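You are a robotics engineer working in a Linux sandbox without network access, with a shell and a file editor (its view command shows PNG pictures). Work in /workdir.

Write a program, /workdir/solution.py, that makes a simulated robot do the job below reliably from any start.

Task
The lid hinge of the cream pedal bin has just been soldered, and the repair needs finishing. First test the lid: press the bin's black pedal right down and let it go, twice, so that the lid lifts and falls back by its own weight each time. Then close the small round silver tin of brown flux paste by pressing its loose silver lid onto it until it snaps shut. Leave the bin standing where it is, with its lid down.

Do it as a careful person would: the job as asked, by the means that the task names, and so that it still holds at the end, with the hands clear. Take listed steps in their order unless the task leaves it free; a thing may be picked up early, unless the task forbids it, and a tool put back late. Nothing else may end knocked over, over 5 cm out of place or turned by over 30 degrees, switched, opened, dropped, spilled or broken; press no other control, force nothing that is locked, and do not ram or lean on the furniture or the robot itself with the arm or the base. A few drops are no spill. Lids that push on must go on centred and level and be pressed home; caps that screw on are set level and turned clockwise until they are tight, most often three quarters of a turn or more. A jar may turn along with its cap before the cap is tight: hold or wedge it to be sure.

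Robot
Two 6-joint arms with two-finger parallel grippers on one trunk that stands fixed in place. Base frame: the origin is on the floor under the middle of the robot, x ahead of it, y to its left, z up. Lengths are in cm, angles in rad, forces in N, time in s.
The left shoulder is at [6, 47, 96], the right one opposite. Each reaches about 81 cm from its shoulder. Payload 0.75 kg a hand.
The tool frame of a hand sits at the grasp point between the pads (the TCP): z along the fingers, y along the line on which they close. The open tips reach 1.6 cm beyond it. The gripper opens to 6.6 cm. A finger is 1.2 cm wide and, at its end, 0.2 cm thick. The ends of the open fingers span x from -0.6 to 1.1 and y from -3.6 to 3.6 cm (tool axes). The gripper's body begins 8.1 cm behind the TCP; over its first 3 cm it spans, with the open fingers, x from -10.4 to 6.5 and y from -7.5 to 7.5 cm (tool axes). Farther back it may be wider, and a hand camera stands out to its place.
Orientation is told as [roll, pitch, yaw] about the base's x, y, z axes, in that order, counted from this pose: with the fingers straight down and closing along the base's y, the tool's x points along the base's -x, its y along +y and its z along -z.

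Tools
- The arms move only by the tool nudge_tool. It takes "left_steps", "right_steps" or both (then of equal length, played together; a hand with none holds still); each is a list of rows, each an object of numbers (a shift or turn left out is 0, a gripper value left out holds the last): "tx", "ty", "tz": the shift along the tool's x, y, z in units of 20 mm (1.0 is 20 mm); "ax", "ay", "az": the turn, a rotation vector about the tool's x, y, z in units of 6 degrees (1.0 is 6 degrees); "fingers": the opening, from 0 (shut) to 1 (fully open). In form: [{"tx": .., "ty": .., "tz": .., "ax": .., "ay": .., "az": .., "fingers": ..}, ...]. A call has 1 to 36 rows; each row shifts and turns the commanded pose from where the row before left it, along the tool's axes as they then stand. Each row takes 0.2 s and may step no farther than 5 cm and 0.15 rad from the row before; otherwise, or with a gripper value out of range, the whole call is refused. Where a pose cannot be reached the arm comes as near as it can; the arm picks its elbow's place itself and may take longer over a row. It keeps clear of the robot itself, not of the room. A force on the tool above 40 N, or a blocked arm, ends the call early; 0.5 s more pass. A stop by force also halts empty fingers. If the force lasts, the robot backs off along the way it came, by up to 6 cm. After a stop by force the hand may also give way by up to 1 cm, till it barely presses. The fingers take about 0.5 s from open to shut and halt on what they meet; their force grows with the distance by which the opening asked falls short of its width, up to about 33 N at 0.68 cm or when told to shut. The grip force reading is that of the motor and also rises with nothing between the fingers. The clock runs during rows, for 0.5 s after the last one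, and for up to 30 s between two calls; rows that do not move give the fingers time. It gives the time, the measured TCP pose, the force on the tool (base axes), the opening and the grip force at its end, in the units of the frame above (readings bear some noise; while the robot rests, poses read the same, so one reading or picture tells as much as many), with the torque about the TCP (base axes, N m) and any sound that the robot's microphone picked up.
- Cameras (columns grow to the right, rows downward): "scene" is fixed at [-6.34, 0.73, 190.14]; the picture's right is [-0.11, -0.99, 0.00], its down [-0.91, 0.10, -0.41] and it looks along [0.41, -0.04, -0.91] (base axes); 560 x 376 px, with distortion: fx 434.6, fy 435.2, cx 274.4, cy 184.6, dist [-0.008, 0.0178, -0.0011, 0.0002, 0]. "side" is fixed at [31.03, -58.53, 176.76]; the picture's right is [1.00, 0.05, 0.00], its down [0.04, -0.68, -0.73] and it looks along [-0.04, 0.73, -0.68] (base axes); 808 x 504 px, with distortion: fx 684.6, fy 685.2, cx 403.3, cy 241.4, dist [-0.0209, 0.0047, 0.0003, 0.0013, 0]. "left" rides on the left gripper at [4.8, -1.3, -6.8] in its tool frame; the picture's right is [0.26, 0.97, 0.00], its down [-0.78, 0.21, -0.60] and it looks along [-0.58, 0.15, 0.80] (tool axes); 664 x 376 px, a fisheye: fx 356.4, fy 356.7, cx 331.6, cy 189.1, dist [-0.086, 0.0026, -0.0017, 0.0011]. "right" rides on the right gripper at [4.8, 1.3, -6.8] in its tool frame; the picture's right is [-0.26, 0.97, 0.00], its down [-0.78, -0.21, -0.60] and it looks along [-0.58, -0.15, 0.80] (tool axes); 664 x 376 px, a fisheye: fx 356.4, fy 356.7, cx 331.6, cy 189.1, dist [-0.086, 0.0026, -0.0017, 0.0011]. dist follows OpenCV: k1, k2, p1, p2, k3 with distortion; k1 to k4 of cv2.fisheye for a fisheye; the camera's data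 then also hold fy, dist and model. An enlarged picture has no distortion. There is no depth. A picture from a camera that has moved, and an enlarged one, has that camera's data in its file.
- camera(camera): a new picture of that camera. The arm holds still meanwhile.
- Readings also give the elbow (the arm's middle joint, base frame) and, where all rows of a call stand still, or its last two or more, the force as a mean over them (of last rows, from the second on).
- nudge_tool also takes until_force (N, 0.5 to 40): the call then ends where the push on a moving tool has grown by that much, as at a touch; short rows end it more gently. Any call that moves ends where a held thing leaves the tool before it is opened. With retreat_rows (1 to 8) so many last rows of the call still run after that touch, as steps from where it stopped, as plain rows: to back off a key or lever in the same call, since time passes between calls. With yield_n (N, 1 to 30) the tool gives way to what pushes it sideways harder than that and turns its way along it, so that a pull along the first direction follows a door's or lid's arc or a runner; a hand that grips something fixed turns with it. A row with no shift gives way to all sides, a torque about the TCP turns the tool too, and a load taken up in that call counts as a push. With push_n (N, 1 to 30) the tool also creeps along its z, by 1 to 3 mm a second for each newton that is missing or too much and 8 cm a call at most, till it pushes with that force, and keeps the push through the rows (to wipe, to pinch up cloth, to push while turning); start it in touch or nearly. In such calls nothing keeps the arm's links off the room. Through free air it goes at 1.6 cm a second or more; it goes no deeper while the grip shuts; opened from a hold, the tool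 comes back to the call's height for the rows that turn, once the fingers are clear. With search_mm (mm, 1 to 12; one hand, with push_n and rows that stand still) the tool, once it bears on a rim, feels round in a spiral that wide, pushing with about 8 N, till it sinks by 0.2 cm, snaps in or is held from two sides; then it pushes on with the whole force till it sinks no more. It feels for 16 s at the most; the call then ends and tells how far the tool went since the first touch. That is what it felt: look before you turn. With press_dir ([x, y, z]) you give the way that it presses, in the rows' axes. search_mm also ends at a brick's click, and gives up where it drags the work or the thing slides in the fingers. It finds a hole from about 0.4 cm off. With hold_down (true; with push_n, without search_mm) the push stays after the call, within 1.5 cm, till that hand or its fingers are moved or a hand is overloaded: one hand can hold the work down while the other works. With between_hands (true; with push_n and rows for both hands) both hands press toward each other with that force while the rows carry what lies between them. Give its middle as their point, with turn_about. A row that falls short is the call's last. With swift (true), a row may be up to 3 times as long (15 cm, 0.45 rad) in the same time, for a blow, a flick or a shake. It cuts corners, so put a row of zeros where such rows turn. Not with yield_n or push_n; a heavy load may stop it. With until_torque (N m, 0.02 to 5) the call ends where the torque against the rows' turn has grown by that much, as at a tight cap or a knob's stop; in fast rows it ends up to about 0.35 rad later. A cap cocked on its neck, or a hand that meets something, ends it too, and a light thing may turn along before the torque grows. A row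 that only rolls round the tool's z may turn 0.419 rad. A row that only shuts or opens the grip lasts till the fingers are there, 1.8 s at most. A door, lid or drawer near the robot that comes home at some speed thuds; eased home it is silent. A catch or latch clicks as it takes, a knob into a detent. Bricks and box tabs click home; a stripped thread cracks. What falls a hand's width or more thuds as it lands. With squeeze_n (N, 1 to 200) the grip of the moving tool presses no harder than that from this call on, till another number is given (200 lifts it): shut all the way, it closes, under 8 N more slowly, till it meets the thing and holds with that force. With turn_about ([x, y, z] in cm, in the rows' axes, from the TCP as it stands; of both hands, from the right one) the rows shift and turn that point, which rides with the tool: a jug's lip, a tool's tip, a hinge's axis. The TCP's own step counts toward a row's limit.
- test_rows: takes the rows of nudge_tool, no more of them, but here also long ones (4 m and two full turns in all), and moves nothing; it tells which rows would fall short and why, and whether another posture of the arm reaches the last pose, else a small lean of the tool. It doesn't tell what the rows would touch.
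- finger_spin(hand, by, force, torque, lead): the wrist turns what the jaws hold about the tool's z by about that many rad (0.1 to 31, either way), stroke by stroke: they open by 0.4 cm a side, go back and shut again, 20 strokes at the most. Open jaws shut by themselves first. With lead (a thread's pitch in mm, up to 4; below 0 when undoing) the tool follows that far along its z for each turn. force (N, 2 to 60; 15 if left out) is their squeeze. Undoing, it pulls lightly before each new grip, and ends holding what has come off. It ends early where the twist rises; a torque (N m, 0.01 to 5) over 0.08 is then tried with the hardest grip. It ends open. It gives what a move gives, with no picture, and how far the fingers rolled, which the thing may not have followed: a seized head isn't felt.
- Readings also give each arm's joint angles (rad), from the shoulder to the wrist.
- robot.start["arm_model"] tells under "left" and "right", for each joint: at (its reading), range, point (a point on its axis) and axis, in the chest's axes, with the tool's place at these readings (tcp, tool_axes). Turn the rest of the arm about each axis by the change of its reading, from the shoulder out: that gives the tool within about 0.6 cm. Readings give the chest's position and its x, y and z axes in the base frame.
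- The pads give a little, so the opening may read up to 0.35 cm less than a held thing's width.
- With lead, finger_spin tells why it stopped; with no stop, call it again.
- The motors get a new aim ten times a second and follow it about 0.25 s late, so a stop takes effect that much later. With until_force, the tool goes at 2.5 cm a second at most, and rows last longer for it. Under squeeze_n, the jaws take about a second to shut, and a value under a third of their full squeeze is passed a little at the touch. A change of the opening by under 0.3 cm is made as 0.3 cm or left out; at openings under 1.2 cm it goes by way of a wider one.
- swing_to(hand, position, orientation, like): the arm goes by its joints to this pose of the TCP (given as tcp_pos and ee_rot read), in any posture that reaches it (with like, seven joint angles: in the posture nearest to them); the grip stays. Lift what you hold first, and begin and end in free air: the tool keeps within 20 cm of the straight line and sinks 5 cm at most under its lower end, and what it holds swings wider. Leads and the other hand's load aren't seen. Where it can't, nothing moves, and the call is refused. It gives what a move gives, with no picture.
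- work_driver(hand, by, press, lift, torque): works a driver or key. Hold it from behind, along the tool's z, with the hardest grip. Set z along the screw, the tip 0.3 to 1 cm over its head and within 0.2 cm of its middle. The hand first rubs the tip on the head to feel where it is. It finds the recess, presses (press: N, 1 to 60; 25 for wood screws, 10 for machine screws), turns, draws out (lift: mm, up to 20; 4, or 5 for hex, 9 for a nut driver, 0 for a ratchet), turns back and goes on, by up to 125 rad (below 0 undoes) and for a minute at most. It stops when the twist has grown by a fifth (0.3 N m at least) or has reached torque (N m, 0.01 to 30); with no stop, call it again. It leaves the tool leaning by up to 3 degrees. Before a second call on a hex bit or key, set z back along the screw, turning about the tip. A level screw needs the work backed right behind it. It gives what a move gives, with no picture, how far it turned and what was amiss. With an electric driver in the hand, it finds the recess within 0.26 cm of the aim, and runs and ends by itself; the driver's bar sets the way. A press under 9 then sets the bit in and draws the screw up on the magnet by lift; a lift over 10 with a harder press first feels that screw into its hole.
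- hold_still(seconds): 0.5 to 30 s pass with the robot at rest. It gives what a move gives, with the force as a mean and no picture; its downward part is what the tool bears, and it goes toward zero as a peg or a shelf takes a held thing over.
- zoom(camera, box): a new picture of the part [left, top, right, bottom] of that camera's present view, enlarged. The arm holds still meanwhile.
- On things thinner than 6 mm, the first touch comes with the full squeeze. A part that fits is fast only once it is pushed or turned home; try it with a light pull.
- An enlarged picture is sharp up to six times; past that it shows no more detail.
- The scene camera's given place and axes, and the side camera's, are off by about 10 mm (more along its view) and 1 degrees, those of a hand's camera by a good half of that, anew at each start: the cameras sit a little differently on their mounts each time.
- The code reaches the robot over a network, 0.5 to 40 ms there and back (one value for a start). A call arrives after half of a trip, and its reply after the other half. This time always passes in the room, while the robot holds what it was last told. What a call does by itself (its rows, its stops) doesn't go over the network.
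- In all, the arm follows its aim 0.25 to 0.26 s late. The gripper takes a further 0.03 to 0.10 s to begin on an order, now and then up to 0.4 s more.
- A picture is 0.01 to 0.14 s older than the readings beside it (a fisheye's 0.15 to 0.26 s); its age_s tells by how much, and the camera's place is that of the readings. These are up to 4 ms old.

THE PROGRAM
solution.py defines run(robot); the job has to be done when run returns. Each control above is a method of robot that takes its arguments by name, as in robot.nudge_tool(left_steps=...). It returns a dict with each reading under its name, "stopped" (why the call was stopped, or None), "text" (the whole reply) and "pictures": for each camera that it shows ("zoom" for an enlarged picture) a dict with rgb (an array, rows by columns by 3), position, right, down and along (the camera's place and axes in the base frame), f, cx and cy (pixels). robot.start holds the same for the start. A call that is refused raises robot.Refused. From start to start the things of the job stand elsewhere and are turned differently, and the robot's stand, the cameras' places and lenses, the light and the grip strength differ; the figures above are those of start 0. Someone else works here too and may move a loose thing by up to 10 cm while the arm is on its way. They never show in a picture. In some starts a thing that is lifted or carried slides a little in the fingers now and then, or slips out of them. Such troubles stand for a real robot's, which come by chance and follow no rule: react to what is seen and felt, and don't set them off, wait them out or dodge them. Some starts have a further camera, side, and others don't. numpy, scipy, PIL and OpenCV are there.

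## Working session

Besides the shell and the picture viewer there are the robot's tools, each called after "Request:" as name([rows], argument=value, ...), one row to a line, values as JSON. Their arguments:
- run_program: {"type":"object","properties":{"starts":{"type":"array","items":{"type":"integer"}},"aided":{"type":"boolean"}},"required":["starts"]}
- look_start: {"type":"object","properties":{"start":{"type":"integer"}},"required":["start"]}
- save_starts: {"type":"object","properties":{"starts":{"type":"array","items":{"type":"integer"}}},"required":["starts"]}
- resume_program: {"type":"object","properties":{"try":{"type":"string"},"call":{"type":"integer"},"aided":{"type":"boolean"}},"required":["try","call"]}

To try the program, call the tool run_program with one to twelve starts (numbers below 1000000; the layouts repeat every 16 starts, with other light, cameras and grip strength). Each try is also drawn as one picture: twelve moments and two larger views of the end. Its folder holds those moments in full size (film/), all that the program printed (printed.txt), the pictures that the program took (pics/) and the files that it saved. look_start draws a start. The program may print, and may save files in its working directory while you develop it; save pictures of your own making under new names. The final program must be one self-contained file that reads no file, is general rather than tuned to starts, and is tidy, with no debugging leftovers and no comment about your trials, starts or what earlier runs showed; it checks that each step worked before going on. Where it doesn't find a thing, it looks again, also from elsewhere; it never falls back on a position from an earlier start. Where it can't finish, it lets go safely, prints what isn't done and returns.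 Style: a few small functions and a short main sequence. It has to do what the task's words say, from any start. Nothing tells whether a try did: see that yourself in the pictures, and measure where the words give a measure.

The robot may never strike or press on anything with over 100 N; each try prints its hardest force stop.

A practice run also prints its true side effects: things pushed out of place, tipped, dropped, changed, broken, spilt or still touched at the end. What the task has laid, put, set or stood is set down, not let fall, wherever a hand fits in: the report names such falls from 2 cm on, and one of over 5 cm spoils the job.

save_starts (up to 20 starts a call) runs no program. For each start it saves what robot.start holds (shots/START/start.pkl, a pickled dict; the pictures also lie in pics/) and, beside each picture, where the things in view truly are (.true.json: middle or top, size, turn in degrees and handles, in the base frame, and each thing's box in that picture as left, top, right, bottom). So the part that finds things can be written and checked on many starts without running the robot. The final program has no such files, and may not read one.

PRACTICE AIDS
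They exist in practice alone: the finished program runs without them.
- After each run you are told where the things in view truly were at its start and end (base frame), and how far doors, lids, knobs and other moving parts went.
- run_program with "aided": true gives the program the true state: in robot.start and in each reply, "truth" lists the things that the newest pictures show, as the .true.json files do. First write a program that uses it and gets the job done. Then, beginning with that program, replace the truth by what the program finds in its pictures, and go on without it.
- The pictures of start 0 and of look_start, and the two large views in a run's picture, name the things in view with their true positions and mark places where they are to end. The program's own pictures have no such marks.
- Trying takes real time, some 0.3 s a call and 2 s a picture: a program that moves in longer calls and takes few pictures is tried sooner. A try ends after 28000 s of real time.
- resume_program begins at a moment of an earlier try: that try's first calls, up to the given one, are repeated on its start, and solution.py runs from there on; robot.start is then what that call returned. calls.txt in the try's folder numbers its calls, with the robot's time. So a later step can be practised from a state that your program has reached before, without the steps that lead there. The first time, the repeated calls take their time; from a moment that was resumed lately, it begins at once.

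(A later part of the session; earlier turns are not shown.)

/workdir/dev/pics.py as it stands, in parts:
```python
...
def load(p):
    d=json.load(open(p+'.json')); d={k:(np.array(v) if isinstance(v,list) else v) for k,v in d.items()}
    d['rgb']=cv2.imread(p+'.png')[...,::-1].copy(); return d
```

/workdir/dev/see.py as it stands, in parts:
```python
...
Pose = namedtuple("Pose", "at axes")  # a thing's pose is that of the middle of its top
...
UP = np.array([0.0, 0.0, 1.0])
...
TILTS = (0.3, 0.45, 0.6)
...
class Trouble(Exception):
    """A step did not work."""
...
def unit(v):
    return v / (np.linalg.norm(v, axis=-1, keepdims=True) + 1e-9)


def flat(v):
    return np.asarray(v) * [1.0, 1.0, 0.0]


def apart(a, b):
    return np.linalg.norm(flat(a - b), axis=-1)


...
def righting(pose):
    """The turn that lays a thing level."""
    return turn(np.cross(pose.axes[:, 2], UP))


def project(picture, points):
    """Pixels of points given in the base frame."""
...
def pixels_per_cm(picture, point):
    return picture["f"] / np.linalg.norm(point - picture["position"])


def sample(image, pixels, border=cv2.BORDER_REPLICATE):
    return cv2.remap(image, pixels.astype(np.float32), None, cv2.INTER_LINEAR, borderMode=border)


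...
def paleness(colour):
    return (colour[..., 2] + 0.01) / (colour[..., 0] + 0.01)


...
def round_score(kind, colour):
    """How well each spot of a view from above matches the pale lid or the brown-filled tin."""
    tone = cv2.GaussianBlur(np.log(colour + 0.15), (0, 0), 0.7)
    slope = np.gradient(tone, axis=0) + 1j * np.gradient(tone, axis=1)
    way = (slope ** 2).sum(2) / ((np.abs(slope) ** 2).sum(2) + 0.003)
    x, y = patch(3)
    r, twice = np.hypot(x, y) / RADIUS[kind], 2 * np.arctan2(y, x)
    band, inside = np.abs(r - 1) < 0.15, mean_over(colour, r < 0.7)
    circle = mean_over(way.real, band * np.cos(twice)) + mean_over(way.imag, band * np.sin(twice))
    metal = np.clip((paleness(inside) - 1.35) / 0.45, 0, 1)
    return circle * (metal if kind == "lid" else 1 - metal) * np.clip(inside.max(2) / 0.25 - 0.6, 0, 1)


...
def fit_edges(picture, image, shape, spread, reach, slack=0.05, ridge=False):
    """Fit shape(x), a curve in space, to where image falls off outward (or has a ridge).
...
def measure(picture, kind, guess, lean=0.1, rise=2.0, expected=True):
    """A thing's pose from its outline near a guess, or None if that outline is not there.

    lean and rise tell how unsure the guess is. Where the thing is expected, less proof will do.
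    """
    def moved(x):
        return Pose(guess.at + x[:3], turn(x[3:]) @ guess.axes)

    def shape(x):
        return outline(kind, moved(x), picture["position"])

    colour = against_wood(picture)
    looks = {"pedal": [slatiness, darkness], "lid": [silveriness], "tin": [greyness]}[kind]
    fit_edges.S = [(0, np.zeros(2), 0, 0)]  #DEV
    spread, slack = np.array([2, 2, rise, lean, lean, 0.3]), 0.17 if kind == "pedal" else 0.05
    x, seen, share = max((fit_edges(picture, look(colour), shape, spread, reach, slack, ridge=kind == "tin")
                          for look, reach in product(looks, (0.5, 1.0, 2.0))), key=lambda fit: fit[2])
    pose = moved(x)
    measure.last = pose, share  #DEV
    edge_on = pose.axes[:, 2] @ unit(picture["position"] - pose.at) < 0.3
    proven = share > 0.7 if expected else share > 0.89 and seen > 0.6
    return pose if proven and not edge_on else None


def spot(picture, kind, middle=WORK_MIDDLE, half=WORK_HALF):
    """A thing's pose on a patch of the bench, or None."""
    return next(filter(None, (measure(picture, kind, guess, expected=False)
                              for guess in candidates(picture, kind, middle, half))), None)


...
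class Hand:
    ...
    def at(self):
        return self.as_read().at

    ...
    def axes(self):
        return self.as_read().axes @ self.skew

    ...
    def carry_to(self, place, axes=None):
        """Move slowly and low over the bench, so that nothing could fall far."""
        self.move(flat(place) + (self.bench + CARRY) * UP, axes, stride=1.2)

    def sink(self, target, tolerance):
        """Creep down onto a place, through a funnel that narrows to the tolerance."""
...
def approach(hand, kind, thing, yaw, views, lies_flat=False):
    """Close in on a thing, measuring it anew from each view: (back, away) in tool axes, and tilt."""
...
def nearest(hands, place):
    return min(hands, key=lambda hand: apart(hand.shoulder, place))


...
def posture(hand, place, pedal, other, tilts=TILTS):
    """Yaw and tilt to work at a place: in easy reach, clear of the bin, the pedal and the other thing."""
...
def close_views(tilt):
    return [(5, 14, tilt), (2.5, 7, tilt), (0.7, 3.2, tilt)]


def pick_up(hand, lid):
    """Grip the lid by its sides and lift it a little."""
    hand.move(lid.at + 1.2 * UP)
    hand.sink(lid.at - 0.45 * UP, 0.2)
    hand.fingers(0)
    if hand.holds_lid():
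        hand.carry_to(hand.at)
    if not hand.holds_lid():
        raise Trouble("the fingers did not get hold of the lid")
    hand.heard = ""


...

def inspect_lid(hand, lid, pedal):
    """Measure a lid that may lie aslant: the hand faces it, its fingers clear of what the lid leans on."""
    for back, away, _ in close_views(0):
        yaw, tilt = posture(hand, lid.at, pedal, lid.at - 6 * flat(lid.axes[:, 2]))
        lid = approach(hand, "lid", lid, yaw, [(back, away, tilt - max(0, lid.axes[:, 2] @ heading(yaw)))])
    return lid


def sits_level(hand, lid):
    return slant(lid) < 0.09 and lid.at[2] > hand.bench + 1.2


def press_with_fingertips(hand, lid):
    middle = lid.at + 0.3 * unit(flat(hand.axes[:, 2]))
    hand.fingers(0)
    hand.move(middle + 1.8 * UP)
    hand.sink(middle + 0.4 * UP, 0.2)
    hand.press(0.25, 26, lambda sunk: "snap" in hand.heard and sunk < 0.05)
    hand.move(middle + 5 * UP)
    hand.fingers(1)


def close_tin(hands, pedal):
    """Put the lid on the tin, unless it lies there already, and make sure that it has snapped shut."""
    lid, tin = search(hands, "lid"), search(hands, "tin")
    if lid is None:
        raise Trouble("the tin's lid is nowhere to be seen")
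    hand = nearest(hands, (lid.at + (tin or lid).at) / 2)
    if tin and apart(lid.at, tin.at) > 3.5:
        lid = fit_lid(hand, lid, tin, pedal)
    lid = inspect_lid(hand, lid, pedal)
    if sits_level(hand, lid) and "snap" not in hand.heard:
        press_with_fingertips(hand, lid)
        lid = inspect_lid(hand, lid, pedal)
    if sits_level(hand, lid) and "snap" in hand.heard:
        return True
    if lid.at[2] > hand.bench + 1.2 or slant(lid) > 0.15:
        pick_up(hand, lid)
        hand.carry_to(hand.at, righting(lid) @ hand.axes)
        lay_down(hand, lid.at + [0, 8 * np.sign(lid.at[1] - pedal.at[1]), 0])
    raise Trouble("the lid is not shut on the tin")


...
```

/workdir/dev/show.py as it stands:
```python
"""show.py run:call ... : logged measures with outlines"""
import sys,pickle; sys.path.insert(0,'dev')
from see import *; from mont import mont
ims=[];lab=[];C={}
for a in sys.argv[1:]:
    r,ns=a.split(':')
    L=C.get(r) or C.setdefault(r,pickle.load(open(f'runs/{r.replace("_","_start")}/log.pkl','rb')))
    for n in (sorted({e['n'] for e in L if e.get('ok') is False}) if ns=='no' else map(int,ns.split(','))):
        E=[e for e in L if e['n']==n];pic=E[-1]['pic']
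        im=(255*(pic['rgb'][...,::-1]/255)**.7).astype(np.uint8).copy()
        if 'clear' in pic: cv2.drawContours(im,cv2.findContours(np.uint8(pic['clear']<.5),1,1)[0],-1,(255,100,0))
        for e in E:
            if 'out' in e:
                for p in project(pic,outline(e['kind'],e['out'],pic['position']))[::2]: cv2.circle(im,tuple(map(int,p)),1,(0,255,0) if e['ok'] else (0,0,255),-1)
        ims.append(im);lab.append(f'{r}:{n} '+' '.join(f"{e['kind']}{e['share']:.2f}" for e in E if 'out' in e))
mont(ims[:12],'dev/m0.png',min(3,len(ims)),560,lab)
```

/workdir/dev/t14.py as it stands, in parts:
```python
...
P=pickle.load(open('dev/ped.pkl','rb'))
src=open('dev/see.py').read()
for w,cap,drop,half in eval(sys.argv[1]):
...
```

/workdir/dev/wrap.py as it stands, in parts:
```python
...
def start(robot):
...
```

View /workdir/dev/m0.png

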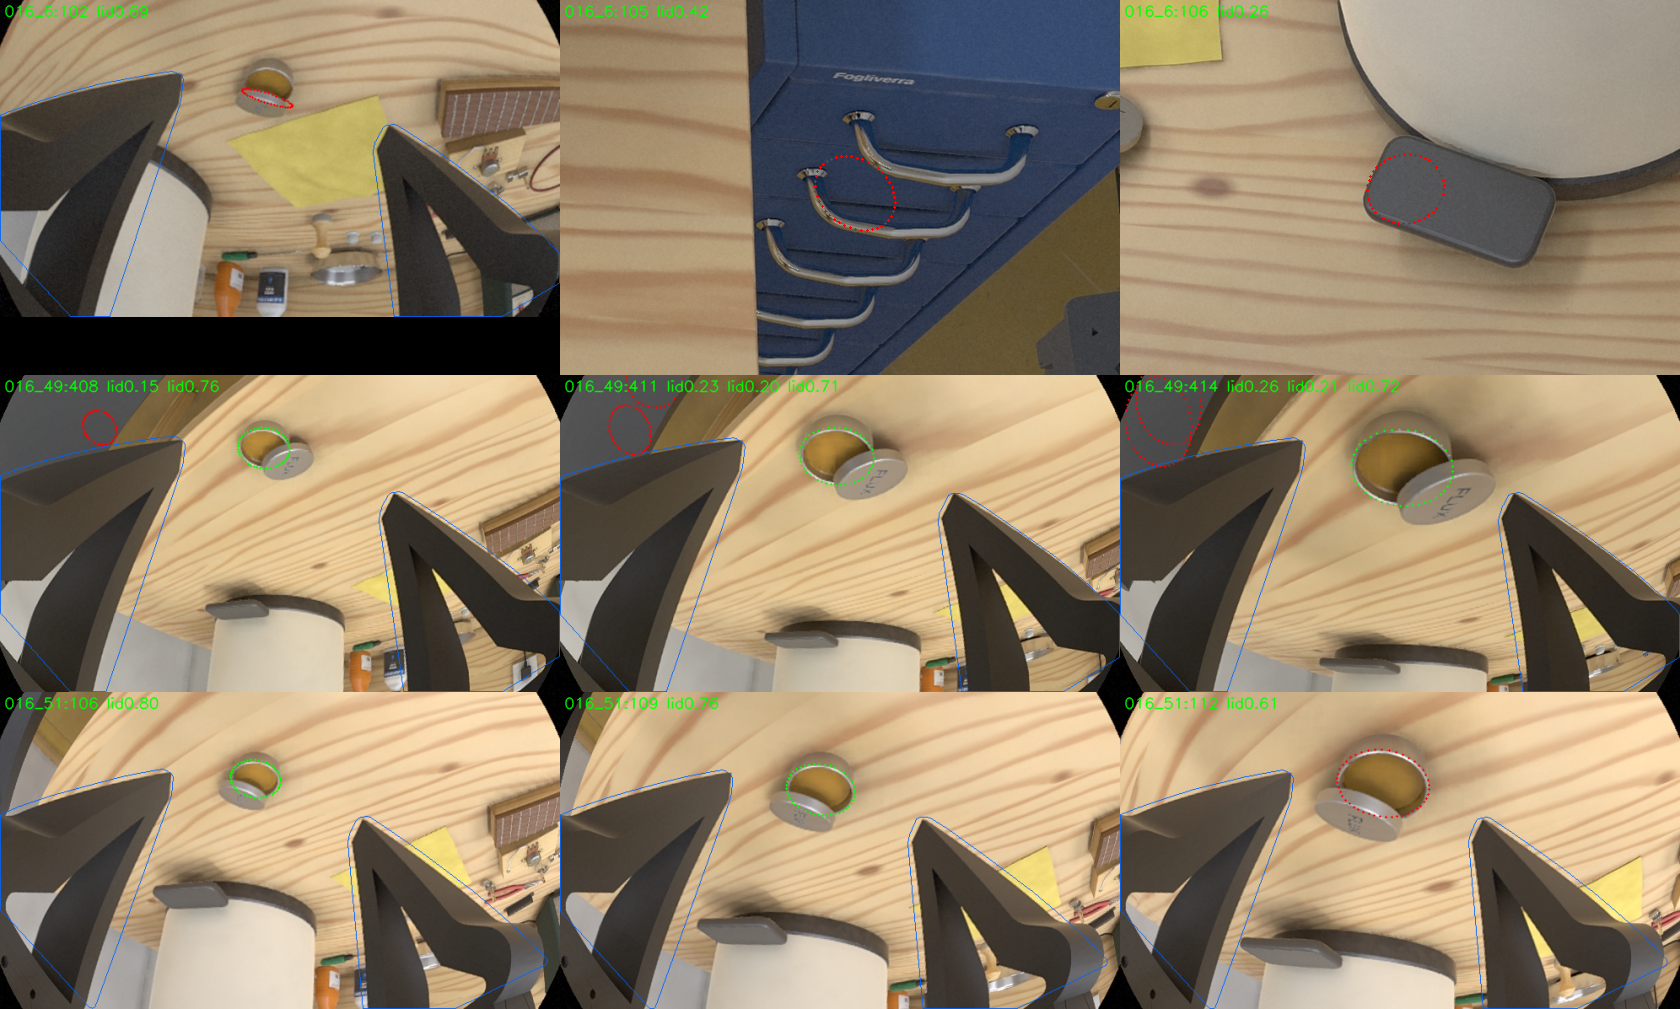

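```bash
cd /workdir && python3 - <<'EOF'
s=open('dev/see.py').read()
def rep(a,b):
    global s
    assert s.count(a)==1,(a,s.count(a)); s=s.replace(a,b)
rep('''    metal = np.clip((paleness(inside) - 1.35) / 0.45, 0, 1)
    return circle * (metal if kind == "lid" else 1 - metal) * np.clip(inside.max(2) / 0.25 - 0.6, 0, 1)
''','''    tint = paleness(inside) - 1.1 if kind == "lid" else 1.6 - paleness(inside)
    return circle * np.clip(tint / 0.35, 0, 1) * np.clip(inside.max(2) / 0.25 - 0.6, 0, 1)
''')
rep('''    return pose if proven and not edge_on else None
''','''    inside = sample(paleness(colour), project(picture, (shape(x)[None] + pose.at) / 2))
    return pose if proven and not edge_on and (kind != "lid" or np.median(inside) > 1.1) else None
''')
old=s[s.index('def inspect_lid'):s.index('def sits_level')]
rep(old,'''def inspect_lid(hand, lid, pedal):
    """Measure a lid that may lie aslant, with the fingers clear of what it leans on."""
    tilts = TILTS if "snap" in hand.heard else (0, 0.15, *TILTS)
    for view in range(3):
        yaw, tilt = posture(hand, lid.at, pedal, lid.at - 6 * flat(lid.axes[:, 2]), tilts)
        lid = approach(hand, "lid", lid, yaw, [close_views(tilt)[view]])
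    return lid


''')
rep('lid.at + 0.3 * unit(flat(hand.axes[:, 2]))','lid.at + 0.8 * flat(hand.axes[:, 2])')
rep('''        hand.carry_to(hand.at, righting(lid) @ hand.axes)
''','')
rep('''    if lid is None:
        raise Trouble("the tin's lid is nowhere to be seen")
    hand = nearest(hands, (lid.at + (tin or lid).at) / 2)
    if tin and apart(lid.at, tin.at) > 3.5:
''','''    lid, tin = lid or tin, tin or lid  # where only one of them shows, the other may lie on or under it
    if lid is None:
        raise Trouble("the tin and its lid are nowhere to be seen")
    hand = nearest(hands, (lid.at + tin.at) / 2)
    if apart(lid.at, tin.at) > 3.5:
''')
open('dev/see.py','w').write(s)
EOF
python3 dev/t3.py lid tin; cp dev/fault.py solution.py
```

```text
('scene', 'lid') 39 not first: [] 
 err [1.41 2.7  4.68] score [0.66 1.21 1.3 ] false [0.62 0.71 0.77] share [0.71 1.   1.  ] false [0.61 0.72 0.83]
('scene', 'tin') 39 not first: [] 
 err [1.31 2.53 3.8 ] score [0.75 0.89 1.02] false [0.63 0.79 0.91] share [0.41 0.59 0.8 ] false [0.61 0.75 0.82]
('side', 'lid') 39 not first: [('14', 3), ('29', 1), ('30', 1), ('5', 1)] 
 err [1.07 1.86 3.53] score [0.45 0.75 1.15] false [0.59 0.74 1.09] share [0.5  0.66 1.  ] false [0.52 0.65 0.82]
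('side', 'tin') 39 not first: [('30', 9)] 
 err [1.01 1.83 3.11] score [0.79 1.09 1.16] false [0.59 0.71 0.77] share [0.81 0.86 1.  ] false [0.57 0.7  0.88]
65.15079522132874
```

Request:
run_program(starts=[6,49,51], aided=true)

```text
start 6: the program ran to its end; ended at 1386 s after 1730 calls; force stops 0; side effects: flux tin was pushed out of place; picture: runs/017_start6/film.png
truly, at the start (base frame, cm): pedal middle [45.5, 1.9, 94.0], turned to -0.0 degrees (shut 0.0, open 6.0); flux tin middle [47.7, 23.2, 90.8], turned 52.0 degrees; flux tin lid middle [41.0, 33.0, 90.4], turned -90.0 degrees; yellow polishing cloth middle [60.3, 25.7, 90.2], its own corners [[51.3, 31.6, 90.2], [54.2, 16.5, 90.3], [69.0, 20.3, 90.4], [66.3, 34.9, 90.3]], 97% lying open; potentiometer wiring jig middle [61.5, 45.0, 91.6], turned -81.0 degrees
truly, at the end (base frame, cm): 
truly, parts that move: pedal turns from 0 (shut) to 6 (open) degrees: -0 at the start, -0 to -0 on the way, -0 at the end; pedal bin lid turns from 0 (shut) to 94 (open) degrees: -0 at the start, -0 to -0 on the way, -0 at the end; white jig wire turns from -8 (shut) to 22 (open) degrees: 12 at the start, 12 to 12 on the way, 12 at the end; red pliers handle turns from 0 (shut) to 32 (open) degrees: -0 at the start, -0 to -0 on the way, -0 at the end

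start 49: the program ran to its end; ended at 661 s after 809 calls; force stops 0; side effects: none; picture: runs/017_start49/film.png
truly, at the start (base frame, cm): pedal middle [45.5, -3.1, 94.0], turned to -0.0 degrees (shut 0.0, open 6.0); flux tin middle [28.4, 17.5, 90.8], turned 101.0 degrees; flux tin lid middle [41.0, 28.0, 90.4], turned -90.0 degrees; pedal bin middle [60.0, -7.0, 107.3], turned -105.0 degrees; pedal bin lid middle [59.9, -7.0, 126.4], turned to -0.0 degrees (shut 0.0, open 94.0); white jig wire middle [59.9, 36.3, 92.0], turned to 12.0 degrees (shut -8.0, open 22.0); yellow polishing cloth middle [60.3, 20.7, 90.2], its own corners [[51.3, 26.6, 90.2], [54.3, 11.4, 90.3], [69.0, 15.3, 90.4], [66.3, 29.9, 90.3]], 97% lying open; potentiometer wiring jig middle [61.5, 40.0, 91.6], turned -81.0 degrees; loose guitar neck middle [52.4, 61.5, 91.2], turned -89.0 degrees
truly, at the end (base frame, cm): pedal middle [45.5, -3.1, 94.0], turned to -0.0 degrees (shut 0.0, open 6.0); flux tin middle [26.8, 19.2, 90.8], turned 103.0 degrees; loose guitar neck middle [52.4, 61.5, 91.2], turned -89.0 degrees; flux tin lid middle [26.8, 19.2, 91.6], turned -146.0 degrees; white jig wire middle [59.9, 36.3, 92.0], turned to 12.0 degrees (shut -8.0, open 22.0); potentiometer wiring jig middle [61.5, 40.0, 91.6], turned -81.0 degrees
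truly, parts that move: pedal turns from 0 (shut) to 6 (open) degrees: -0 at the start, -0 to -0 on the way, -0 at the end; pedal bin lid turns from 0 (shut) to 94 (open) degrees: -0 at the start, -0 to -0 on the way, -0 at the end; white jig wire turns from -8 (shut) to 22 (open) degrees: 12 at the start, 12 to 12 on the way, 12 at the end; red pliers handle turns from 0 (shut) to 32 (open) degrees: -0 at the start, -0 to -0 on the way, -0 at the end

start 51: the program ran to its end; ended at 407 s after 494 calls; force stops 0; side effects: none; picture: runs/017_start51/film.png
truly, at the start (base frame, cm): pedal middle [50.5, -8.1, 94.0], turned to -0.0 degrees (shut 0.0, open 6.0); flux tin middle [41.8, 7.8, 90.8], turned 98.0 degrees; flux tin lid middle [46.0, 23.0, 90.4], turned -90.0 degrees; white jig wire middle [64.9, 31.3, 92.0], turned to 12.0 degrees (shut -8.0, open 22.0); yellow polishing cloth middle [65.3, 15.7, 90.2], its own corners [[56.3, 21.6, 90.2], [59.2, 6.5, 90.3], [74.0, 10.3, 90.4], [71.3, 24.9, 90.3]], 97% lying open; potentiometer wiring jig middle [66.5, 35.0, 91.6], turned -81.0 degrees; loose guitar neck middle [57.4, 56.5, 91.2], turned -89.0 degrees; spare machine head middle [73.6, 28.0, 91.7], turned -150.0 degrees
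truly, at the end (base frame, cm): pedal middle [50.5, -8.1, 94.0], turned to -0.0 degrees (shut 0.0, open 6.0); flux tin middle [41.8, 7.8, 90.8], turned 98.0 degrees; loose guitar neck middle [57.4, 56.5, 91.2], turned -89.0 degrees; white jig wire middle [64.9, 31.3, 92.0], turned to 12.0 degrees (shut -8.0, open 22.0); potentiometer wiring jig middle [66.5, 35.0, 91.6], turned -81.0 degrees
truly, parts that move: pedal turns from 0 (shut) to 6 (open) degrees: -0 at the start, -0 to -0 on the way, -0 at the end; white jig wire turns from -8 (shut) to 22 (open) degrees: 12 at the start, 12 to 12 on the way, 12 at the end; pedal bin lid turns from 0 (shut) to 94 (open) degrees: -0 at the start, -0 to -0 on the way, -0 at the end; red pliers handle turns from 0 (shut) to 32 (open) degrees: -0 at the start, -0 to -0 on the way, -0 at the end
```

```bash
cd /workdir && cp dev/fallback_013.py solution.py; for s in 6 49 51; do echo "== $s"; grep -E "FAULT|PRINT|Error" runs/017_start$s/notes.txt | cut -c1-170 | uniq -c; done
```

```text
== 6
      1 FAULT lean [ 0.59 -0.81 0. ]
      1 PRINT Trouble: the lid is not shut on the tin. ([48.9, 29.4, 90.6], 5) ([47.5, 23.3, 90.8], 0)
      1 FAULT rim [ 0.84 -0.54 0. ]
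      1 PRINT Trouble: the lid is not shut on the tin. ([47.7, 31.3, 90.5], 0) ([46.6, 24.0, 90.8], 0)
      1 FAULT lean [-1. 0.06 0. ]
      1 PRINT Trouble: the fingers did not get hold of the lid. ([44.7, 24.0, 92.3], 94) ([48.6, 24.9, 90.8], 0)
      1 FAULT lean [0.07 1. 0. ]
      1 PRINT Trouble: the lid is not where it was seen. ([48.6, 27.6, 91.4], 151) ([48.0, 24.7, 90.8], 0)
      1 PRINT Trouble: the fingers did not get hold of the lid. ([50.1, 27.8, 91.3], 156) ([48.0, 24.6, 90.8], 0)
      1 FAULT lean-abort [0.49 0.87 0. ]
      1 PRINT Trouble: injected. ([49.3, 27.3, 91.4], 151) ([47.9, 24.7, 90.8], 0)
      1 PRINT Trouble: the fingers did not get hold of the lid. ([51.1, 27.4, 91.3], 153) ([48.1, 24.5, 90.8], 0)
      1 PRINT Trouble: the lid is not where it was seen. ([50.9, 27.4, 90.6], 177) ([48.1, 24.5, 90.8], 0)
      1 FAULT nopress [1. 0.07 0. ]
      1 PRINT Trouble: the lid is not shut on the tin. ([47.8, 32.7, 90.7], 179) ([47.3, 24.8, 90.8], 0)
      1 FAULT None [-0.69 -0.72 0. ]
      1 PRINT Trouble: the lid is not shut on the tin. ([47.3, 33.1, 90.5], 179) ([46.5, 25.2, 90.8], 0)
      1 FAULT None [-0.47 0.88 0. ]
      1 PRINT Trouble: the lid is not shut on the tin. ([46.2, 33.7, 90.4], 180) ([45.6, 25.7, 90.8], 0)
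      1 FAULT None [0.96 0.29 0. ]
      1 PRINT Trouble: the lid is not shut on the tin. ([45.3, 34.1, 90.4], 180) ([44.6, 26.2, 90.8], 0)
      1 FAULT None [-0.97 0.25 0. ]
      1 PRINT Trouble: the lid is not shut on the tin. ([44.3, 34.5, 90.4], 180) ([43.7, 26.8, 90.8], 0)
      1 FAULT None [0.07 1. 0. ]
      1 PRINT Trouble: the lid is not shut on the tin. ([43.6, 35.0, 90.4], 180) ([42.5, 27.3, 90.8], 0)
      1 PRINT Not done: the tin is not snapped shut. ([43.1, 35.2, 90.5], 179) ([42.5, 27.3, 90.8], 0)
== 49
      1 FAULT lean [ 0.66 -0.75 0. ]
      1 PRINT Trouble: the lid is not shut on the tin. ([29.8, 23.8, 90.7], 6) ([28.1, 17.8, 90.8], 0)
      1 FAULT rim [ 0.82 -0.57 0. ]
      1 PRINT Trouble: the lid is not shut on the tin. ([28.6, 25.1, 90.6], 4) ([27.6, 18.2, 90.8], 0)
      1 FAULT lean [0.94 0.33 0. ]
      1 PRINT Trouble: the lid is not shut on the tin. ([29.6, 27.3, 90.9], 12) ([27.2, 18.6, 90.8], 0)
      1 FAULT lean [-0.18 0.98 0. ]
      1 PRINT Trouble: the lid is not shut on the tin. ([26.8, 28.9, 90.7], 6) ([27.1, 18.8, 90.8], 0)
      1 FAULT lean-abort [ 0.91 -0.41 0. ]
      1 PRINT Trouble: injected. ([29.4, 17.7, 91.3], 25) ([27.1, 18.8, 90.8], 0)
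      1 PRINT Trouble: the lid is not shut on the tin. ([29.4, 25.7, 90.7], 6) ([26.9, 19.0, 90.8], 0)
      1 FAULT nopress [-0.48 0.88 0. ]
      1 PRINT Done: the bin's lid is tested twice and the tin is snapped shut. ([26.8, 19.2, 91.6], 0) ([26.8, 19.2, 90.8], 0)
== 51
      1 FAULT lean [ 0.45 -0.89 0. ]
     14 PRINT Trouble: the lid is not where it was seen. ([42.6, 5.9, 91.4], 28) ([41.8, 7.8, 90.8], 0)
      1 PRINT Not done: the tin is not snapped shut. ([42.6, 5.9, 91.4], 28) ([41.8, 7.8, 90.8], 0)
```

```bash
cd /workdir && n=$(grep -n "did not get hold" runs/017_start6/notes.txt | head -1 | cut -d: -f1); sed -n "$((n-24)),$((n+1))p" runs/017_start6/notes.txt | cut -c1-190; s=51; n=$(grep -n "FAULT lean" runs/017_start$s/notes.txt | tail -1 | cut -d: -f1); tail -n +$n runs/017_start$s/notes.txt | grep -E "measure lid|POSTURE|SEARCH" | sed -n 3,16p | cut -c1-110;  python3 dev/show.py 017_$s:$(tail -n +$n runs/017_start$s/notes.txt | grep -E "measure lid" | cut -d' ' -f1 | uniq | sed -n 3,5p | paste -sd,)
```

```text
371 mv l [42.2 26.53 99.15] lag [-0.13 0.09 0.63] [-0. -0.1 0.3] F [ 4.6 -1.2 6.8] 6.6 
373 look left mount 32 [-0.53 -0.06 0.24] skew [ 1.7 -0.7 -0.5]
373 measure lid OK 1.0 [44.11 24.7 91.45] [-12. 6.2] ([43.9, 24.3, 91.4], 27)
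373 APPROACH lid [44.11 24.7 91.45] [-12. 6.2] ([43.9, 24.3, 91.4], 27)
373 POSTURE [-0.53 0. ]
374 mv l [43.37 25.09 95.39] lag [-0.14 0.04 0.74] [-0.1 -0.3 -0.5] F [ 2.9 -1.7 6.9] 6.6 
376 look left mount 33 [-0.54 -0.07 0.28] skew [ 1.7 -0.7 -0.5]
376 measure lid OK 1.0 [44.11 24.64 91.61] [-13.2 2.6] ([43.9, 24.3, 91.4], 27)
376 APPROACH lid [44.11 24.64 91.61] [-13.2 2.6] ([43.9, 24.3, 91.4], 27)
377 mv l [43.98 24.67 93.57] lag [-0.13 0.03 0.76] [-0. -0.2 -0.3] F [ 3.4 -1.6 7.3] 6.6 
378 mv l [44.02 24.6 93.31] lag [-0.18 -0.02 0.7 ] [ 0. -0.1 -0.3] F [ 1.4 -0.2 4.3] 6.6 
379 mv l [44.12 24.53 93.1 ] lag [-0.14 -0.11 0.69] [-0. -0.2 -0.3] F [ 2.2 -1.8 5.8] 6.6 
380 mv l [44.16 24.53 92.93] lag [-0.09 -0.18 0.72] [-0.1 -0.3 -0.3] F [ 3.4 -1.9 6.5] 6.6 
381 mv l [44.07 24.6 92.68] lag [-0.15 -0.19 0.67] [-0. -0.2 -0.3] F [ 3.9 -3.1 6.3] 6.6 
382 mv l [44.08 24.6 92.54] lag [-0.17 -0.21 0.73] [-0.1 -0.3 -0.3] F [ 1.4 -2.7 6.8] 6.6 
383 mv l [44.06 24.62 92.29] lag [-0.21 -0.21 0.68] [-0.1 -0.3 -0.3] F [ 2.6 -1.8 7.4] 6.6 
384 mv l [44.13 24.65 92.11] lag [-0.17 -0.2 0.7 ] [-0. -0.2 -0.3] F [ 2. -2. 6.5] 6.6 
385 mv l [44.12 24.65 91.9 ] lag [-0.17 -0.18 0.69] [-0.1 -0.3 -0.3] F [ 3.3 -3.4 6.9] 6.6 
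386 mv l [44.14 24.64 91.76] lag [-0.14 -0.18 0.75] [-0.1 -0.3 -0.3] F [ 2.6 -2.9 7. ] 6.6 
387 mv l [44.08 24.68 91.48] lag [-0.18 -0.14 0.67] [-0. -0.2 -0.3] F [ 3.8 -2.2 6.5] 6.6 
388 mv l [44.14 24.67 91.3 ] lag [-0.14 -0.12 0.69] [-0.1 -0.3 -0.3] F [ 3.8 -2.3 6.5] 6.6 
389 mv l [44.17 24.64 91.14] lag [-0.09 -0.13 0.67] [-0. -0.2 -0.3] F [ 2.3 -2.1 6.9] 6.6 
389 SUNK [44.11 24.64 91.16] [ 0.06 0. -0.02] ([43.9, 24.3, 91.4], 27) ([46.1, 24.1, 90.8], 0)
390 mv l [44.06 24.54 91.02] lag [-0.19 -0.22 0.55] [-0.3 -0.1 -0.6] F [ 2.9 -3.2 7.1] 0.25  ([45.5, 1.9, 94.0], -0.0)
PRINT Trouble: the fingers did not get hold of the lid. ([44.7, 24.0, 92.3], 94) ([48.6, 24.9, 90.8], 0)
391 mv l [43.99 24.61 91.02] lag [-0.27 -0.15 0. ] [-0.1 0. -0.6] F [-5.1 3.9 -1.6] 0.25  ([45.5, 1.9, 94.0], -0.0)
101 POSTURE [-0.84 0.3 ]
104 measure lid no 0.68 [43.01 4.08 89.83] [ 6.7 -15.4] ([42.6, 5.9, 91.4], 28)
104 measure lid no 0.74 [41.68 6.96 91.13] [ 1.9 -4.6] ([42.6, 5.9, 91.4], 28)
107 measure lid OK 1.0 [42.64 4.59 92.47] [ 7. -20.9] ([42.6, 5.9, 91.4], 28)
107 SEARCH lid [43. 5. 90.8] [0. 0.] ([42.6, 5.9, 91.4], 28)
126 SEARCH tin [41.11 6.62 91.6 ] [-0.2 -6. ] ([41.8, 7.8, 90.8], 0)
126 POSTURE [-0.85 0.3 ]
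129 measure lid no 0.39 [53.3 -9.4 91.36] [ 2.4 -5.1] ([42.6, 5.9, 91.4], 28)
129 measure lid no 0.57 [42.98 4.43 90.44] [ 1.1 -11.1] ([42.6, 5.9, 91.4], 28)
129 measure lid no 0.48 [57.13 -6.74 91.78] [10. -0.2] ([42.6, 5.9, 91.4], 28)
129 measure lid no 0.73 [43.44 4.58 88.85] [ 13. -35.6] ([42.6, 5.9, 91.4], 28)
132 measure lid OK 1.0 [42.64 4.59 92.5 ] [ 6.9 -21. ] ([42.6, 5.9, 91.4], 28)
132 SEARCH lid [43. 5. 90.8] [0. 0.] ([42.6, 5.9, 91.4], 28)
176 SEARCH tin None ([41.8, 7.8, 90.8], 0)
```

View /workdir/dev/m0.png

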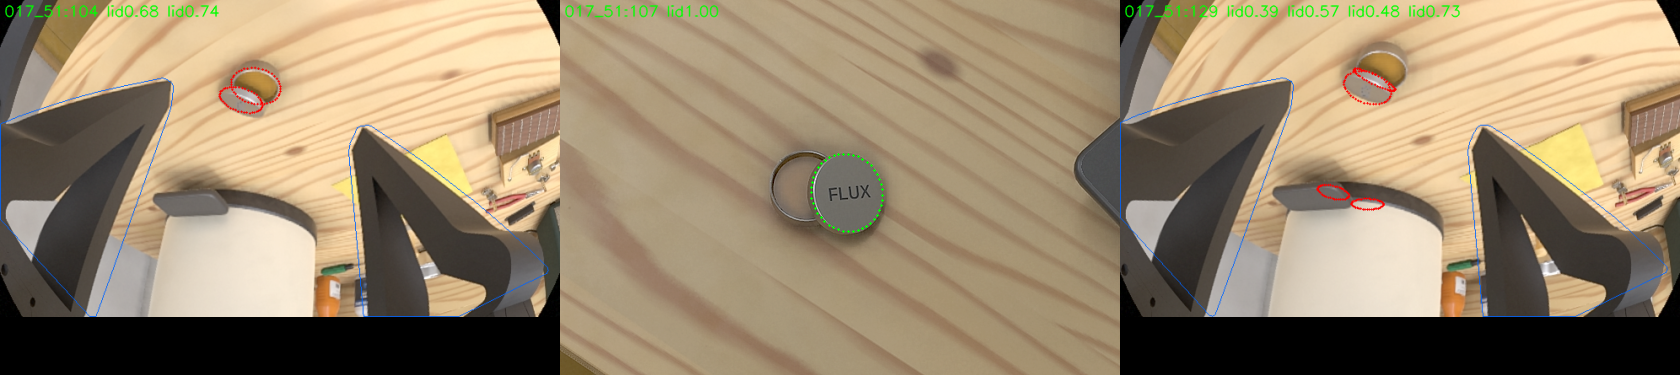

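```bash
cd /workdir && python3 - <<'EOF'
s=open('dev/see.py').read()
def rep(a,b):
    global s
    assert s.count(a)==1,(a,s.count(a)); s=s.replace(a,b)
rep('"lid": [silveriness]','"lid": [silveriness, darkness]')
rep('''    x, seen, share = max((fit_edges(picture, look(colour), shape, spread, reach, slack, ridge=kind == "tin")
                          for look, reach in product(looks, (0.5, 1.0, 2.0))), key=lambda fit: fit[2])
''','''    fits = []
    for look in looks:
        fits += [fit_edges(picture, look(colour), shape, spread, reach, slack, ridge=kind == "tin")
                 for reach in (0.5, 1.0, 2.0)]
        x, seen, share = max(fits, key=lambda fit: fit[2])
        if share > 0.89:
            break
''')
rep('''def pick_up(hand, lid):
    """Grip the lid by its sides and lift it a little."""''','''def pick_up(hand, lid, depth=0.45):
    """Grip the lid by its sides, the fingertips that far below its top, and lift it a little."""''')
rep('hand.sink(lid.at - 0.45 * UP, 0.2)','hand.sink(lid.at - depth * UP, 0.2)')
rep('''        pick_up(hand, lid)
''','''        pick_up(hand, lid, depth=min(1.0, lid.at[2] - hand.bench - 0.4))
''')
rep('''    tilts = TILTS if "snap" in hand.heard else (0, 0.15, *TILTS)
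''','')
rep('6 * flat(lid.axes[:, 2]), tilts)','6 * flat(lid.axes[:, 2]))')
open('dev/see.py','w').write(s)
EOF
cat > dev/t15.py <<'EOF'
import sys,glob,pickle; sys.path.insert(0,'dev')
from see import *
np.set_printoptions(precision=1,suppress=True,linewidth=200)
for d in sorted(glob.glob('runs/01[567]_*')):
    seen=set()
    for e in pickle.load(open(d+'/log.pkl','rb')):
        t=e['true']['lid']
        if e['kind']!='lid' or e.get('half')!=(16,16) or not 20<t[1]<40: continue
        pic=e['pic'];sc=pixels_per_cm(pic,np.array(t[0]));key=(tuple(t[0]),int(np.digitize(sc,[19,25])))
        if key in seen: continue
        seen.add(key);n=unit(flat(np.array(t[0])-e['true']['tin'][0]))*.45+.89*UP;face=n@unit(pic['position']-t[0])
        if face>.75: continue
        r=spot(pic,'lid',e['middle'],(16,16));q=r or measure(pic,'lid',Pose(e['middle'],np.eye(3)),lean=.3)
        print(d[5:],e['n'],f'sc{sc:.0f} face{face:.2f}',bool(r),bool(q),f'{measure.last[1]:.2f}',q and q.at-t[0]-.35*n,q and np.degrees(q.axes[:2,2]-n[:2]))
EOF
python3 dev/t15.py
```

```text
015_start2 777 sc14 face0.59 True True 0.97 [-0.4  0.1 -0.3] [2.5 4. ]
015_start2 780 sc21 face0.56 True True 0.98 [-0.1  0.3 -0.2] [1.6 2.8]
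015_start2 783 sc27 face0.57 True True 0.98 [-0.   0.4 -0.1] [1.6 2.3]
015_start6 240 sc15 face0.37 False False 0.73 None None
015_start6 243 sc20 face0.32 False False 0.70 None None
015_start6 450 sc28 face0.41 False False 0.62 None None
016_start49 103 sc14 face0.35 False True 0.87 [-2.1  2.   1.9] [-10.3   7.1]
016_start49 106 sc19 face0.33 False False 0.82 None None
016_start49 109 sc26 face0.29 False False 0.82 None None
016_start49 408 sc15 face0.51 True True 0.97 [-0.4  0.1 -0.4] [-1.7  0.1]
016_start49 411 sc21 face0.44 True True 1.00 [-0.2  0.3 -0.2] [-0.7  0.6]
016_start49 414 sc28 face0.38 False False 0.71 None None
016_start51 106 sc14 face0.37 False False 0.80 None None
016_start51 109 sc19 face0.35 False False 0.74 None None
016_start51 112 sc26 face0.34 False False 0.68 None None
016_start6 102 sc15 face0.35 False False 0.73 None None
017_start49 104 sc15 face0.59 True True 0.99 [-0.6  0.1  0.1] [-0.5  3. ]
017_start49 107 sc21 face0.64 True True 1.00 [-0.4  0.2  0.1] [-0.6  2.9]
017_start49 110 sc28 face0.65 True True 1.00 [-0.3  0.2  0.2] [-0.2  2.3]
017_start49 358 sc15 face0.71 True True 1.00 [-0.5  0.  -0.2] [-1.6  0.4]
017_start49 361 sc21 face0.63 True True 1.00 [-0.7  0.3 -0.2] [ 2.6 -0.5]
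017_start49 364 sc28 face0.63 True True 1.00 [-0.5  0.2  0.1] [2.8 0. ]
017_start49 656 sc15 face0.63 True True 1.00 [-0.5  0.1 -0.1] [-2.9  2. ]
017_start49 659 sc21 face0.63 True True 1.00 [-0.5  0.2  0.1] [-0.4  0.9]
017_start49 662 sc27 face0.65 True True 1.00 [-0.4  0.2  0.2] [-0.6  0.7]
017_start51 104 sc14 face0.38 False False 0.74 None None
017_start51 207 sc22 face0.39 False True 0.79 [-0.4  0.1  0.1] [-1.8  4.3]
017_start51 210 sc27 face0.40 False False 0.69 None None
017_start6 104 sc15 face0.62 True True 0.93 [ 0.4  0.6 -0.3] [-1.8  2.1]
017_start6 107 sc22 face0.52 False True 0.99 [-0.   0.3 -0.3] [ 1.7 -1. ]
017_start6 110 sc28 face0.52 True True 1.00 [ 0.1  0.2 -0.3] [ 1.3 -0.5]
```

```bash
cd /workdir && python3 - <<'EOF'
import pickle,numpy as np
d=pickle.load(open('shots/0/start.pkl','rb'))['arm_model']['left']
J=d['joints'] if 'joints' in d else d
for j in J: print(j)
s=open('dev/see.py').read()
def rep(a,b):
    global s
    assert s.count(a)==1,(a,s.count(a)); s=s.replace(a,b)
rep('''    for view in range(3):
        yaw, tilt = posture(hand, lid.at, pedal, lid.at - 6 * flat(lid.axes[:, 2]))
''','''    tilts = TILTS if "snap" in hand.heard else [0.1]
    for view in range(3):
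        yaw, tilt = posture(hand, lid.at, pedal, lid.at - 6 * flat(lid.axes[:, 2]), tilts)
''')
open('dev/see.py','w').write(s)
EOF
cp dev/fault.py solution.py
```

```text
at
range
point
axis
slides
tcp
tool_axes
```

Request:
run_program(starts=[6,51,55], aided=true)

```text
start 6: the program ran to its end; ended at 771 s after 931 calls; force stops 0; side effects: none; picture: runs/018_start6/film.png
truly, at the start (base frame, cm): pedal middle [45.5, 1.9, 94.0], turned to -0.0 degrees (shut 0.0, open 6.0); flux tin middle [47.7, 23.2, 90.8], turned 52.0 degrees; flux tin lid middle [41.0, 33.0, 90.4], turned -90.0 degrees; yellow polishing cloth middle [60.3, 25.7, 90.2], its own corners [[51.3, 31.6, 90.2], [54.2, 16.5, 90.3], [69.0, 20.3, 90.4], [66.3, 34.9, 90.3]], 97% lying open; potentiometer wiring jig middle [61.5, 45.0, 91.6], turned -81.0 degrees
truly, at the end (base frame, cm): pedal middle [45.5, 1.9, 94.0], turned to -0.0 degrees (shut 0.0, open 6.0); flux tin middle [45.9, 24.2, 90.8], turned 50.0 degrees; flux tin lid middle [45.9, 24.2, 91.6], turned -71.0 degrees; loose guitar neck middle [52.4, 66.5, 91.2], turned -89.0 degrees; white jig wire middle [59.9, 41.3, 92.0], turned to 12.0 degrees (shut -8.0, open 22.0); potentiometer wiring jig middle [61.5, 45.0, 91.6], turned -81.0 degrees; yellow polishing cloth middle [59.6, 26.1, 90.2], its own corners [[50.2, 31.9, 90.2], [53.7, 16.8, 90.3], [68.7, 20.5, 90.4], [65.3, 35.4, 90.3]], 100% lying open
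truly, parts that move: pedal turns from 0 (shut) to 6 (open) degrees: -0 at the start, -0 to -0 on the way, -0 at the end; pedal bin lid turns from 0 (shut) to 94 (open) degrees: -0 at the start, -0 to -0 on the way, -0 at the end; white jig wire turns from -8 (shut) to 22 (open) degrees: 12 at the start, 12 to 12 on the way, 12 at the end; red pliers handle turns from 0 (shut) to 32 (open) degrees: -0 at the start, -0 to -0 on the way, -0 at the end

start 51: the program ran to its end; ended at 706 s after 829 calls; force stops 0; side effects: none; picture: runs/018_start51/film.png
truly, at the start (base frame, cm): pedal middle [50.5, -8.1, 94.0], turned to -0.0 degrees (shut 0.0, open 6.0); flux tin middle [41.8, 7.8, 90.8], turned 98.0 degrees; flux tin lid middle [46.0, 23.0, 90.4], turned -90.0 degrees; white jig wire middle [64.9, 31.3, 92.0], turned to 12.0 degrees (shut -8.0, open 22.0); yellow polishing cloth middle [65.3, 15.7, 90.2], its own corners [[56.3, 21.6, 90.2], [59.2, 6.5, 90.3], [74.0, 10.3, 90.4], [71.3, 24.9, 90.3]], 97% lying open; potentiometer wiring jig middle [66.5, 35.0, 91.6], turned -81.0 degrees; loose guitar neck middle [57.4, 56.5, 91.2], turned -89.0 degrees; spare machine head middle [73.6, 28.0, 91.7], turned -150.0 degrees
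truly, at the end (base frame, cm): pedal middle [50.5, -8.1, 94.0], turned to -0.0 degrees (shut 0.0, open 6.0); flux tin middle [40.5, 7.5, 90.8], turned 93.0 degrees; loose guitar neck middle [57.4, 56.5, 91.2], turned -89.0 degrees; white jig wire middle [64.9, 31.3, 92.0], turned to 12.0 degrees (shut -8.0, open 22.0)
truly, parts that move: pedal turns from 0 (shut) to 6 (open) degrees: -0 at the start, -0 to -0 on the way, -0 at the end; white jig wire turns from -8 (shut) to 22 (open) degrees: 12 at the start, 12 to 12 on the way, 12 at the end; pedal bin lid turns from 0 (shut) to 94 (open) degrees: -0 at the start, -0 to -0 on the way, -0 at the end; red pliers handle turns from 0 (shut) to 32 (open) degrees: -0 at the start, -0 to -0 on the way, -0 at the end

start 55: the program ran to its end; ended at 1048 s after 1380 calls; force stops 0; side effects: none; picture: runs/018_start55/film.png
truly, at the start (base frame, cm): pedal middle [45.5, -3.1, 94.0], turned to -0.0 degrees (shut 0.0, open 6.0); flux tin middle [46.1, 16.8, 90.8], turned 60.0 degrees; flux tin lid middle [41.0, 28.0, 90.4], turned -90.0 degrees; yellow polishing cloth middle [60.3, 20.7, 90.2], its own corners [[51.3, 26.6, 90.2], [54.2, 11.5, 90.3], [69.0, 15.3, 90.4], [66.3, 29.9, 90.3]], 97% lying open; pedal bin lid middle [59.9, -7.0, 126.4], turned to -0.0 degrees (shut 0.0, open 94.0); potentiometer wiring jig middle [61.5, 40.0, 91.6], turned -81.0 degrees
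truly, at the end (base frame, cm): pedal middle [45.5, -3.1, 94.0], turned to -0.0 degrees (shut 0.0, open 6.0); flux tin middle [44.0, 18.4, 90.8], turned 72.0 degrees; loose guitar neck middle [52.4, 61.5, 91.2], turned -89.0 degrees; potentiometer wiring jig middle [61.5, 40.0, 91.6], turned -81.0 degrees; flux tin lid middle [46.6, 17.6, 91.3], turned -97.0 degrees
truly, parts that move: pedal turns from 0 (shut) to 6 (open) degrees: -0 at the start, -0 to -0 on the way, -0 at the end; pedal bin lid turns from 0 (shut) to 94 (open) degrees: -0 at the start, -0 to -0 on the way, -0 at the end; white jig wire turns from -8 (shut) to 22 (open) degrees: 12 at the start, 12 to 12 on the way, 12 at the end; red pliers handle turns from 0 (shut) to 32 (open) degrees: -0 at the start, -0 to -0 on the way, -0 at the end
```

```bash
cd /workdir && cp dev/fallback_013.py solution.py; for s in 6 51 55; do echo "== $s"; grep -E "FAULT|PRINT|Error" runs/018_start$s/notes.txt | cut -c1-170 | uniq -c; done
```

```text
== 6
      1 FAULT lean [ 0.59 -0.81 0. ]
      1 PRINT Trouble: the lid is not where it was seen. ([48.9, 21.3, 91.4], 27) ([47.7, 23.2, 90.8], 0)
      1 PRINT Trouble: the tin is not where it was seen. ([48.9, 21.3, 91.4], 27) ([47.7, 23.2, 90.8], 0)
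      1 PRINT Trouble: the lid is not shut on the tin. ([48.9, 29.5, 91.1], 17) ([47.7, 23.3, 90.8], 0)
      1 FAULT rim [ 0.84 -0.54 0. ]
      1 PRINT Trouble: the lid is not shut on the tin. ([47.9, 31.2, 90.9], 13) ([47.0, 23.8, 90.8], 0)
      1 FAULT lean [-1. 0.06 0. ]
      1 PRINT Trouble: the lid is not shut on the tin. ([44.7, 32.0, 91.0], 16) ([46.5, 24.0, 90.8], 0)
      1 FAULT lean [0.07 1. 0. ]
      1 PRINT Trouble: the lid is not shut on the tin. ([46.5, 34.0, 91.4], 26) ([46.3, 24.0, 90.8], 0)
      1 FAULT lean-abort [0.49 0.87 0. ]
      1 PRINT Trouble: injected. ([47.3, 26.1, 91.4], 26) ([46.3, 24.0, 90.8], 0)
      1 PRINT Trouble: the lid is not shut on the tin. ([46.9, 34.2, 91.6], 31) ([46.0, 24.1, 90.8], 0)
      1 FAULT nopress [1. 0.07 0. ]
      1 PRINT Done: the bin's lid is tested twice and the tin is snapped shut. ([45.9, 24.2, 91.6], 0) ([45.9, 24.2, 90.8], 0)
== 51
      1 FAULT lean [ 0.45 -0.89 0. ]
      1 PRINT Trouble: the lid is not shut on the tin. ([42.5, 13.6, 91.2], 22) ([41.7, 7.9, 90.8], 0)
      1 FAULT rim [0.97 0.23 0. ]
      1 PRINT Trouble: the lid is not shut on the tin. ([41.8, 15.9, 91.3], 13) ([41.3, 8.1, 90.8], 0)
      1 FAULT lean [ 0.96 -0.27 0. ]
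      1 PRINT Trouble: the lid is not shut on the tin. ([42.6, 15.1, 91.5], 30) ([40.6, 7.5, 90.8], 0)
      1 FAULT lean [0.98 0.2 0. ]
      1 PRINT Trouble: the lid is not shut on the tin. ([42.7, 15.8, 91.4], 27) ([40.5, 7.4, 90.8], 0)
      1 FAULT lean-abort [-0.8 -0.6 0. ]
      1 PRINT Trouble: injected. ([38.7, 6.2, 91.4], 27) ([40.5, 7.4, 90.8], 0)
      1 PRINT Trouble: the lid is not shut on the tin. ([38.8, 14.0, 91.4], 29) ([40.5, 7.4, 90.8], 0)
      1 FAULT nopress [ 0.99 -0.13 0. ]
      1 PRINT Done: the bin's lid is tested twice and the tin is snapped shut. ([40.5, 7.5, 91.6], 0) ([40.5, 7.5, 90.8], 0)
== 55
      1 FAULT lean [ 0.99 -0.17 0. ]
      1 PRINT Trouble: the lid is not shut on the tin. ([48.4, 24.4, 91.4], 26) ([46.1, 16.7, 90.8], 0)
      1 FAULT rim [0.16 0.99 0. ]
      1 PRINT Trouble: the lid is not shut on the tin. ([46.0, 25.8, 91.2], 16) ([45.8, 16.9, 90.8], 0)
      1 FAULT lean [ 0.05 -1. 0. ]
      1 PRINT Trouble: the lid is not shut on the tin. ([45.8, 22.5, 91.2], 23) ([45.7, 17.3, 90.8], 0)
      1 FAULT lean [-0.53 -0.85 0. ]
      1 PRINT Trouble: the lid is not shut on the tin. ([44.4, 23.5, 91.4], 28) ([45.7, 17.3, 90.8], 0)
      1 FAULT lean-abort [1. 0.05 0. ]
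      1 PRINT Trouble: injected. ([47.9, 16.8, 91.3], 25) ([45.2, 16.5, 90.8], 0)
      1 FAULT nopress [ 0.26 -0.97 0. ]
      1 PRINT Trouble: the lid has slipped. ([47.8, 16.9, 91.4], 26) ([45.2, 17.3, 90.8], 0)
      1 FAULT nopress [0.08 1. 0. ]
      1 PRINT Trouble: the lid has slipped. ([47.7, 17.0, 91.4], 24) ([44.9, 17.6, 90.8], 0)
      1 PRINT Trouble: the lid is not where it was seen. ([47.5, 17.2, 91.3], 25) ([44.9, 17.6, 90.8], 0)
      1 FAULT nopress [-0.16 -0.99 0. ]
      1 PRINT Trouble: the lid has slipped. ([47.5, 17.1, 91.3], 25) ([44.7, 17.7, 90.9], 0)
      1 FAULT nopress [ 0.09 -1. 0. ]
      1 PRINT Trouble: the lid has slipped. ([47.3, 17.1, 91.5], 25) ([44.6, 17.8, 90.8], 0)
      1 FAULT nopress [-0.82 0.57 0. ]
      1 PRINT Trouble: the lid has slipped. ([47.0, 17.2, 91.4], 26) ([44.4, 18.1, 90.8], 0)
      1 FAULT nopress [ 0.08 -1. 0. ]
      1 PRINT Trouble: the lid has slipped. ([46.9, 17.4, 91.4], 25) ([44.2, 18.3, 90.8], 0)
      1 PRINT Trouble: the lid is not where it was seen. ([46.8, 17.5, 91.3], 25) ([44.2, 18.3, 90.8], 0)
      1 FAULT nopress [-0.89 -0.47 0. ]
      1 PRINT Trouble: the lid has slipped. ([46.7, 17.4, 91.4], 25) ([44.1, 18.3, 90.8], 0)
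      1 PRINT Not done: the tin is not snapped shut. ([46.6, 17.6, 91.3], 25) ([44.0, 18.4, 90.8], 0)
```

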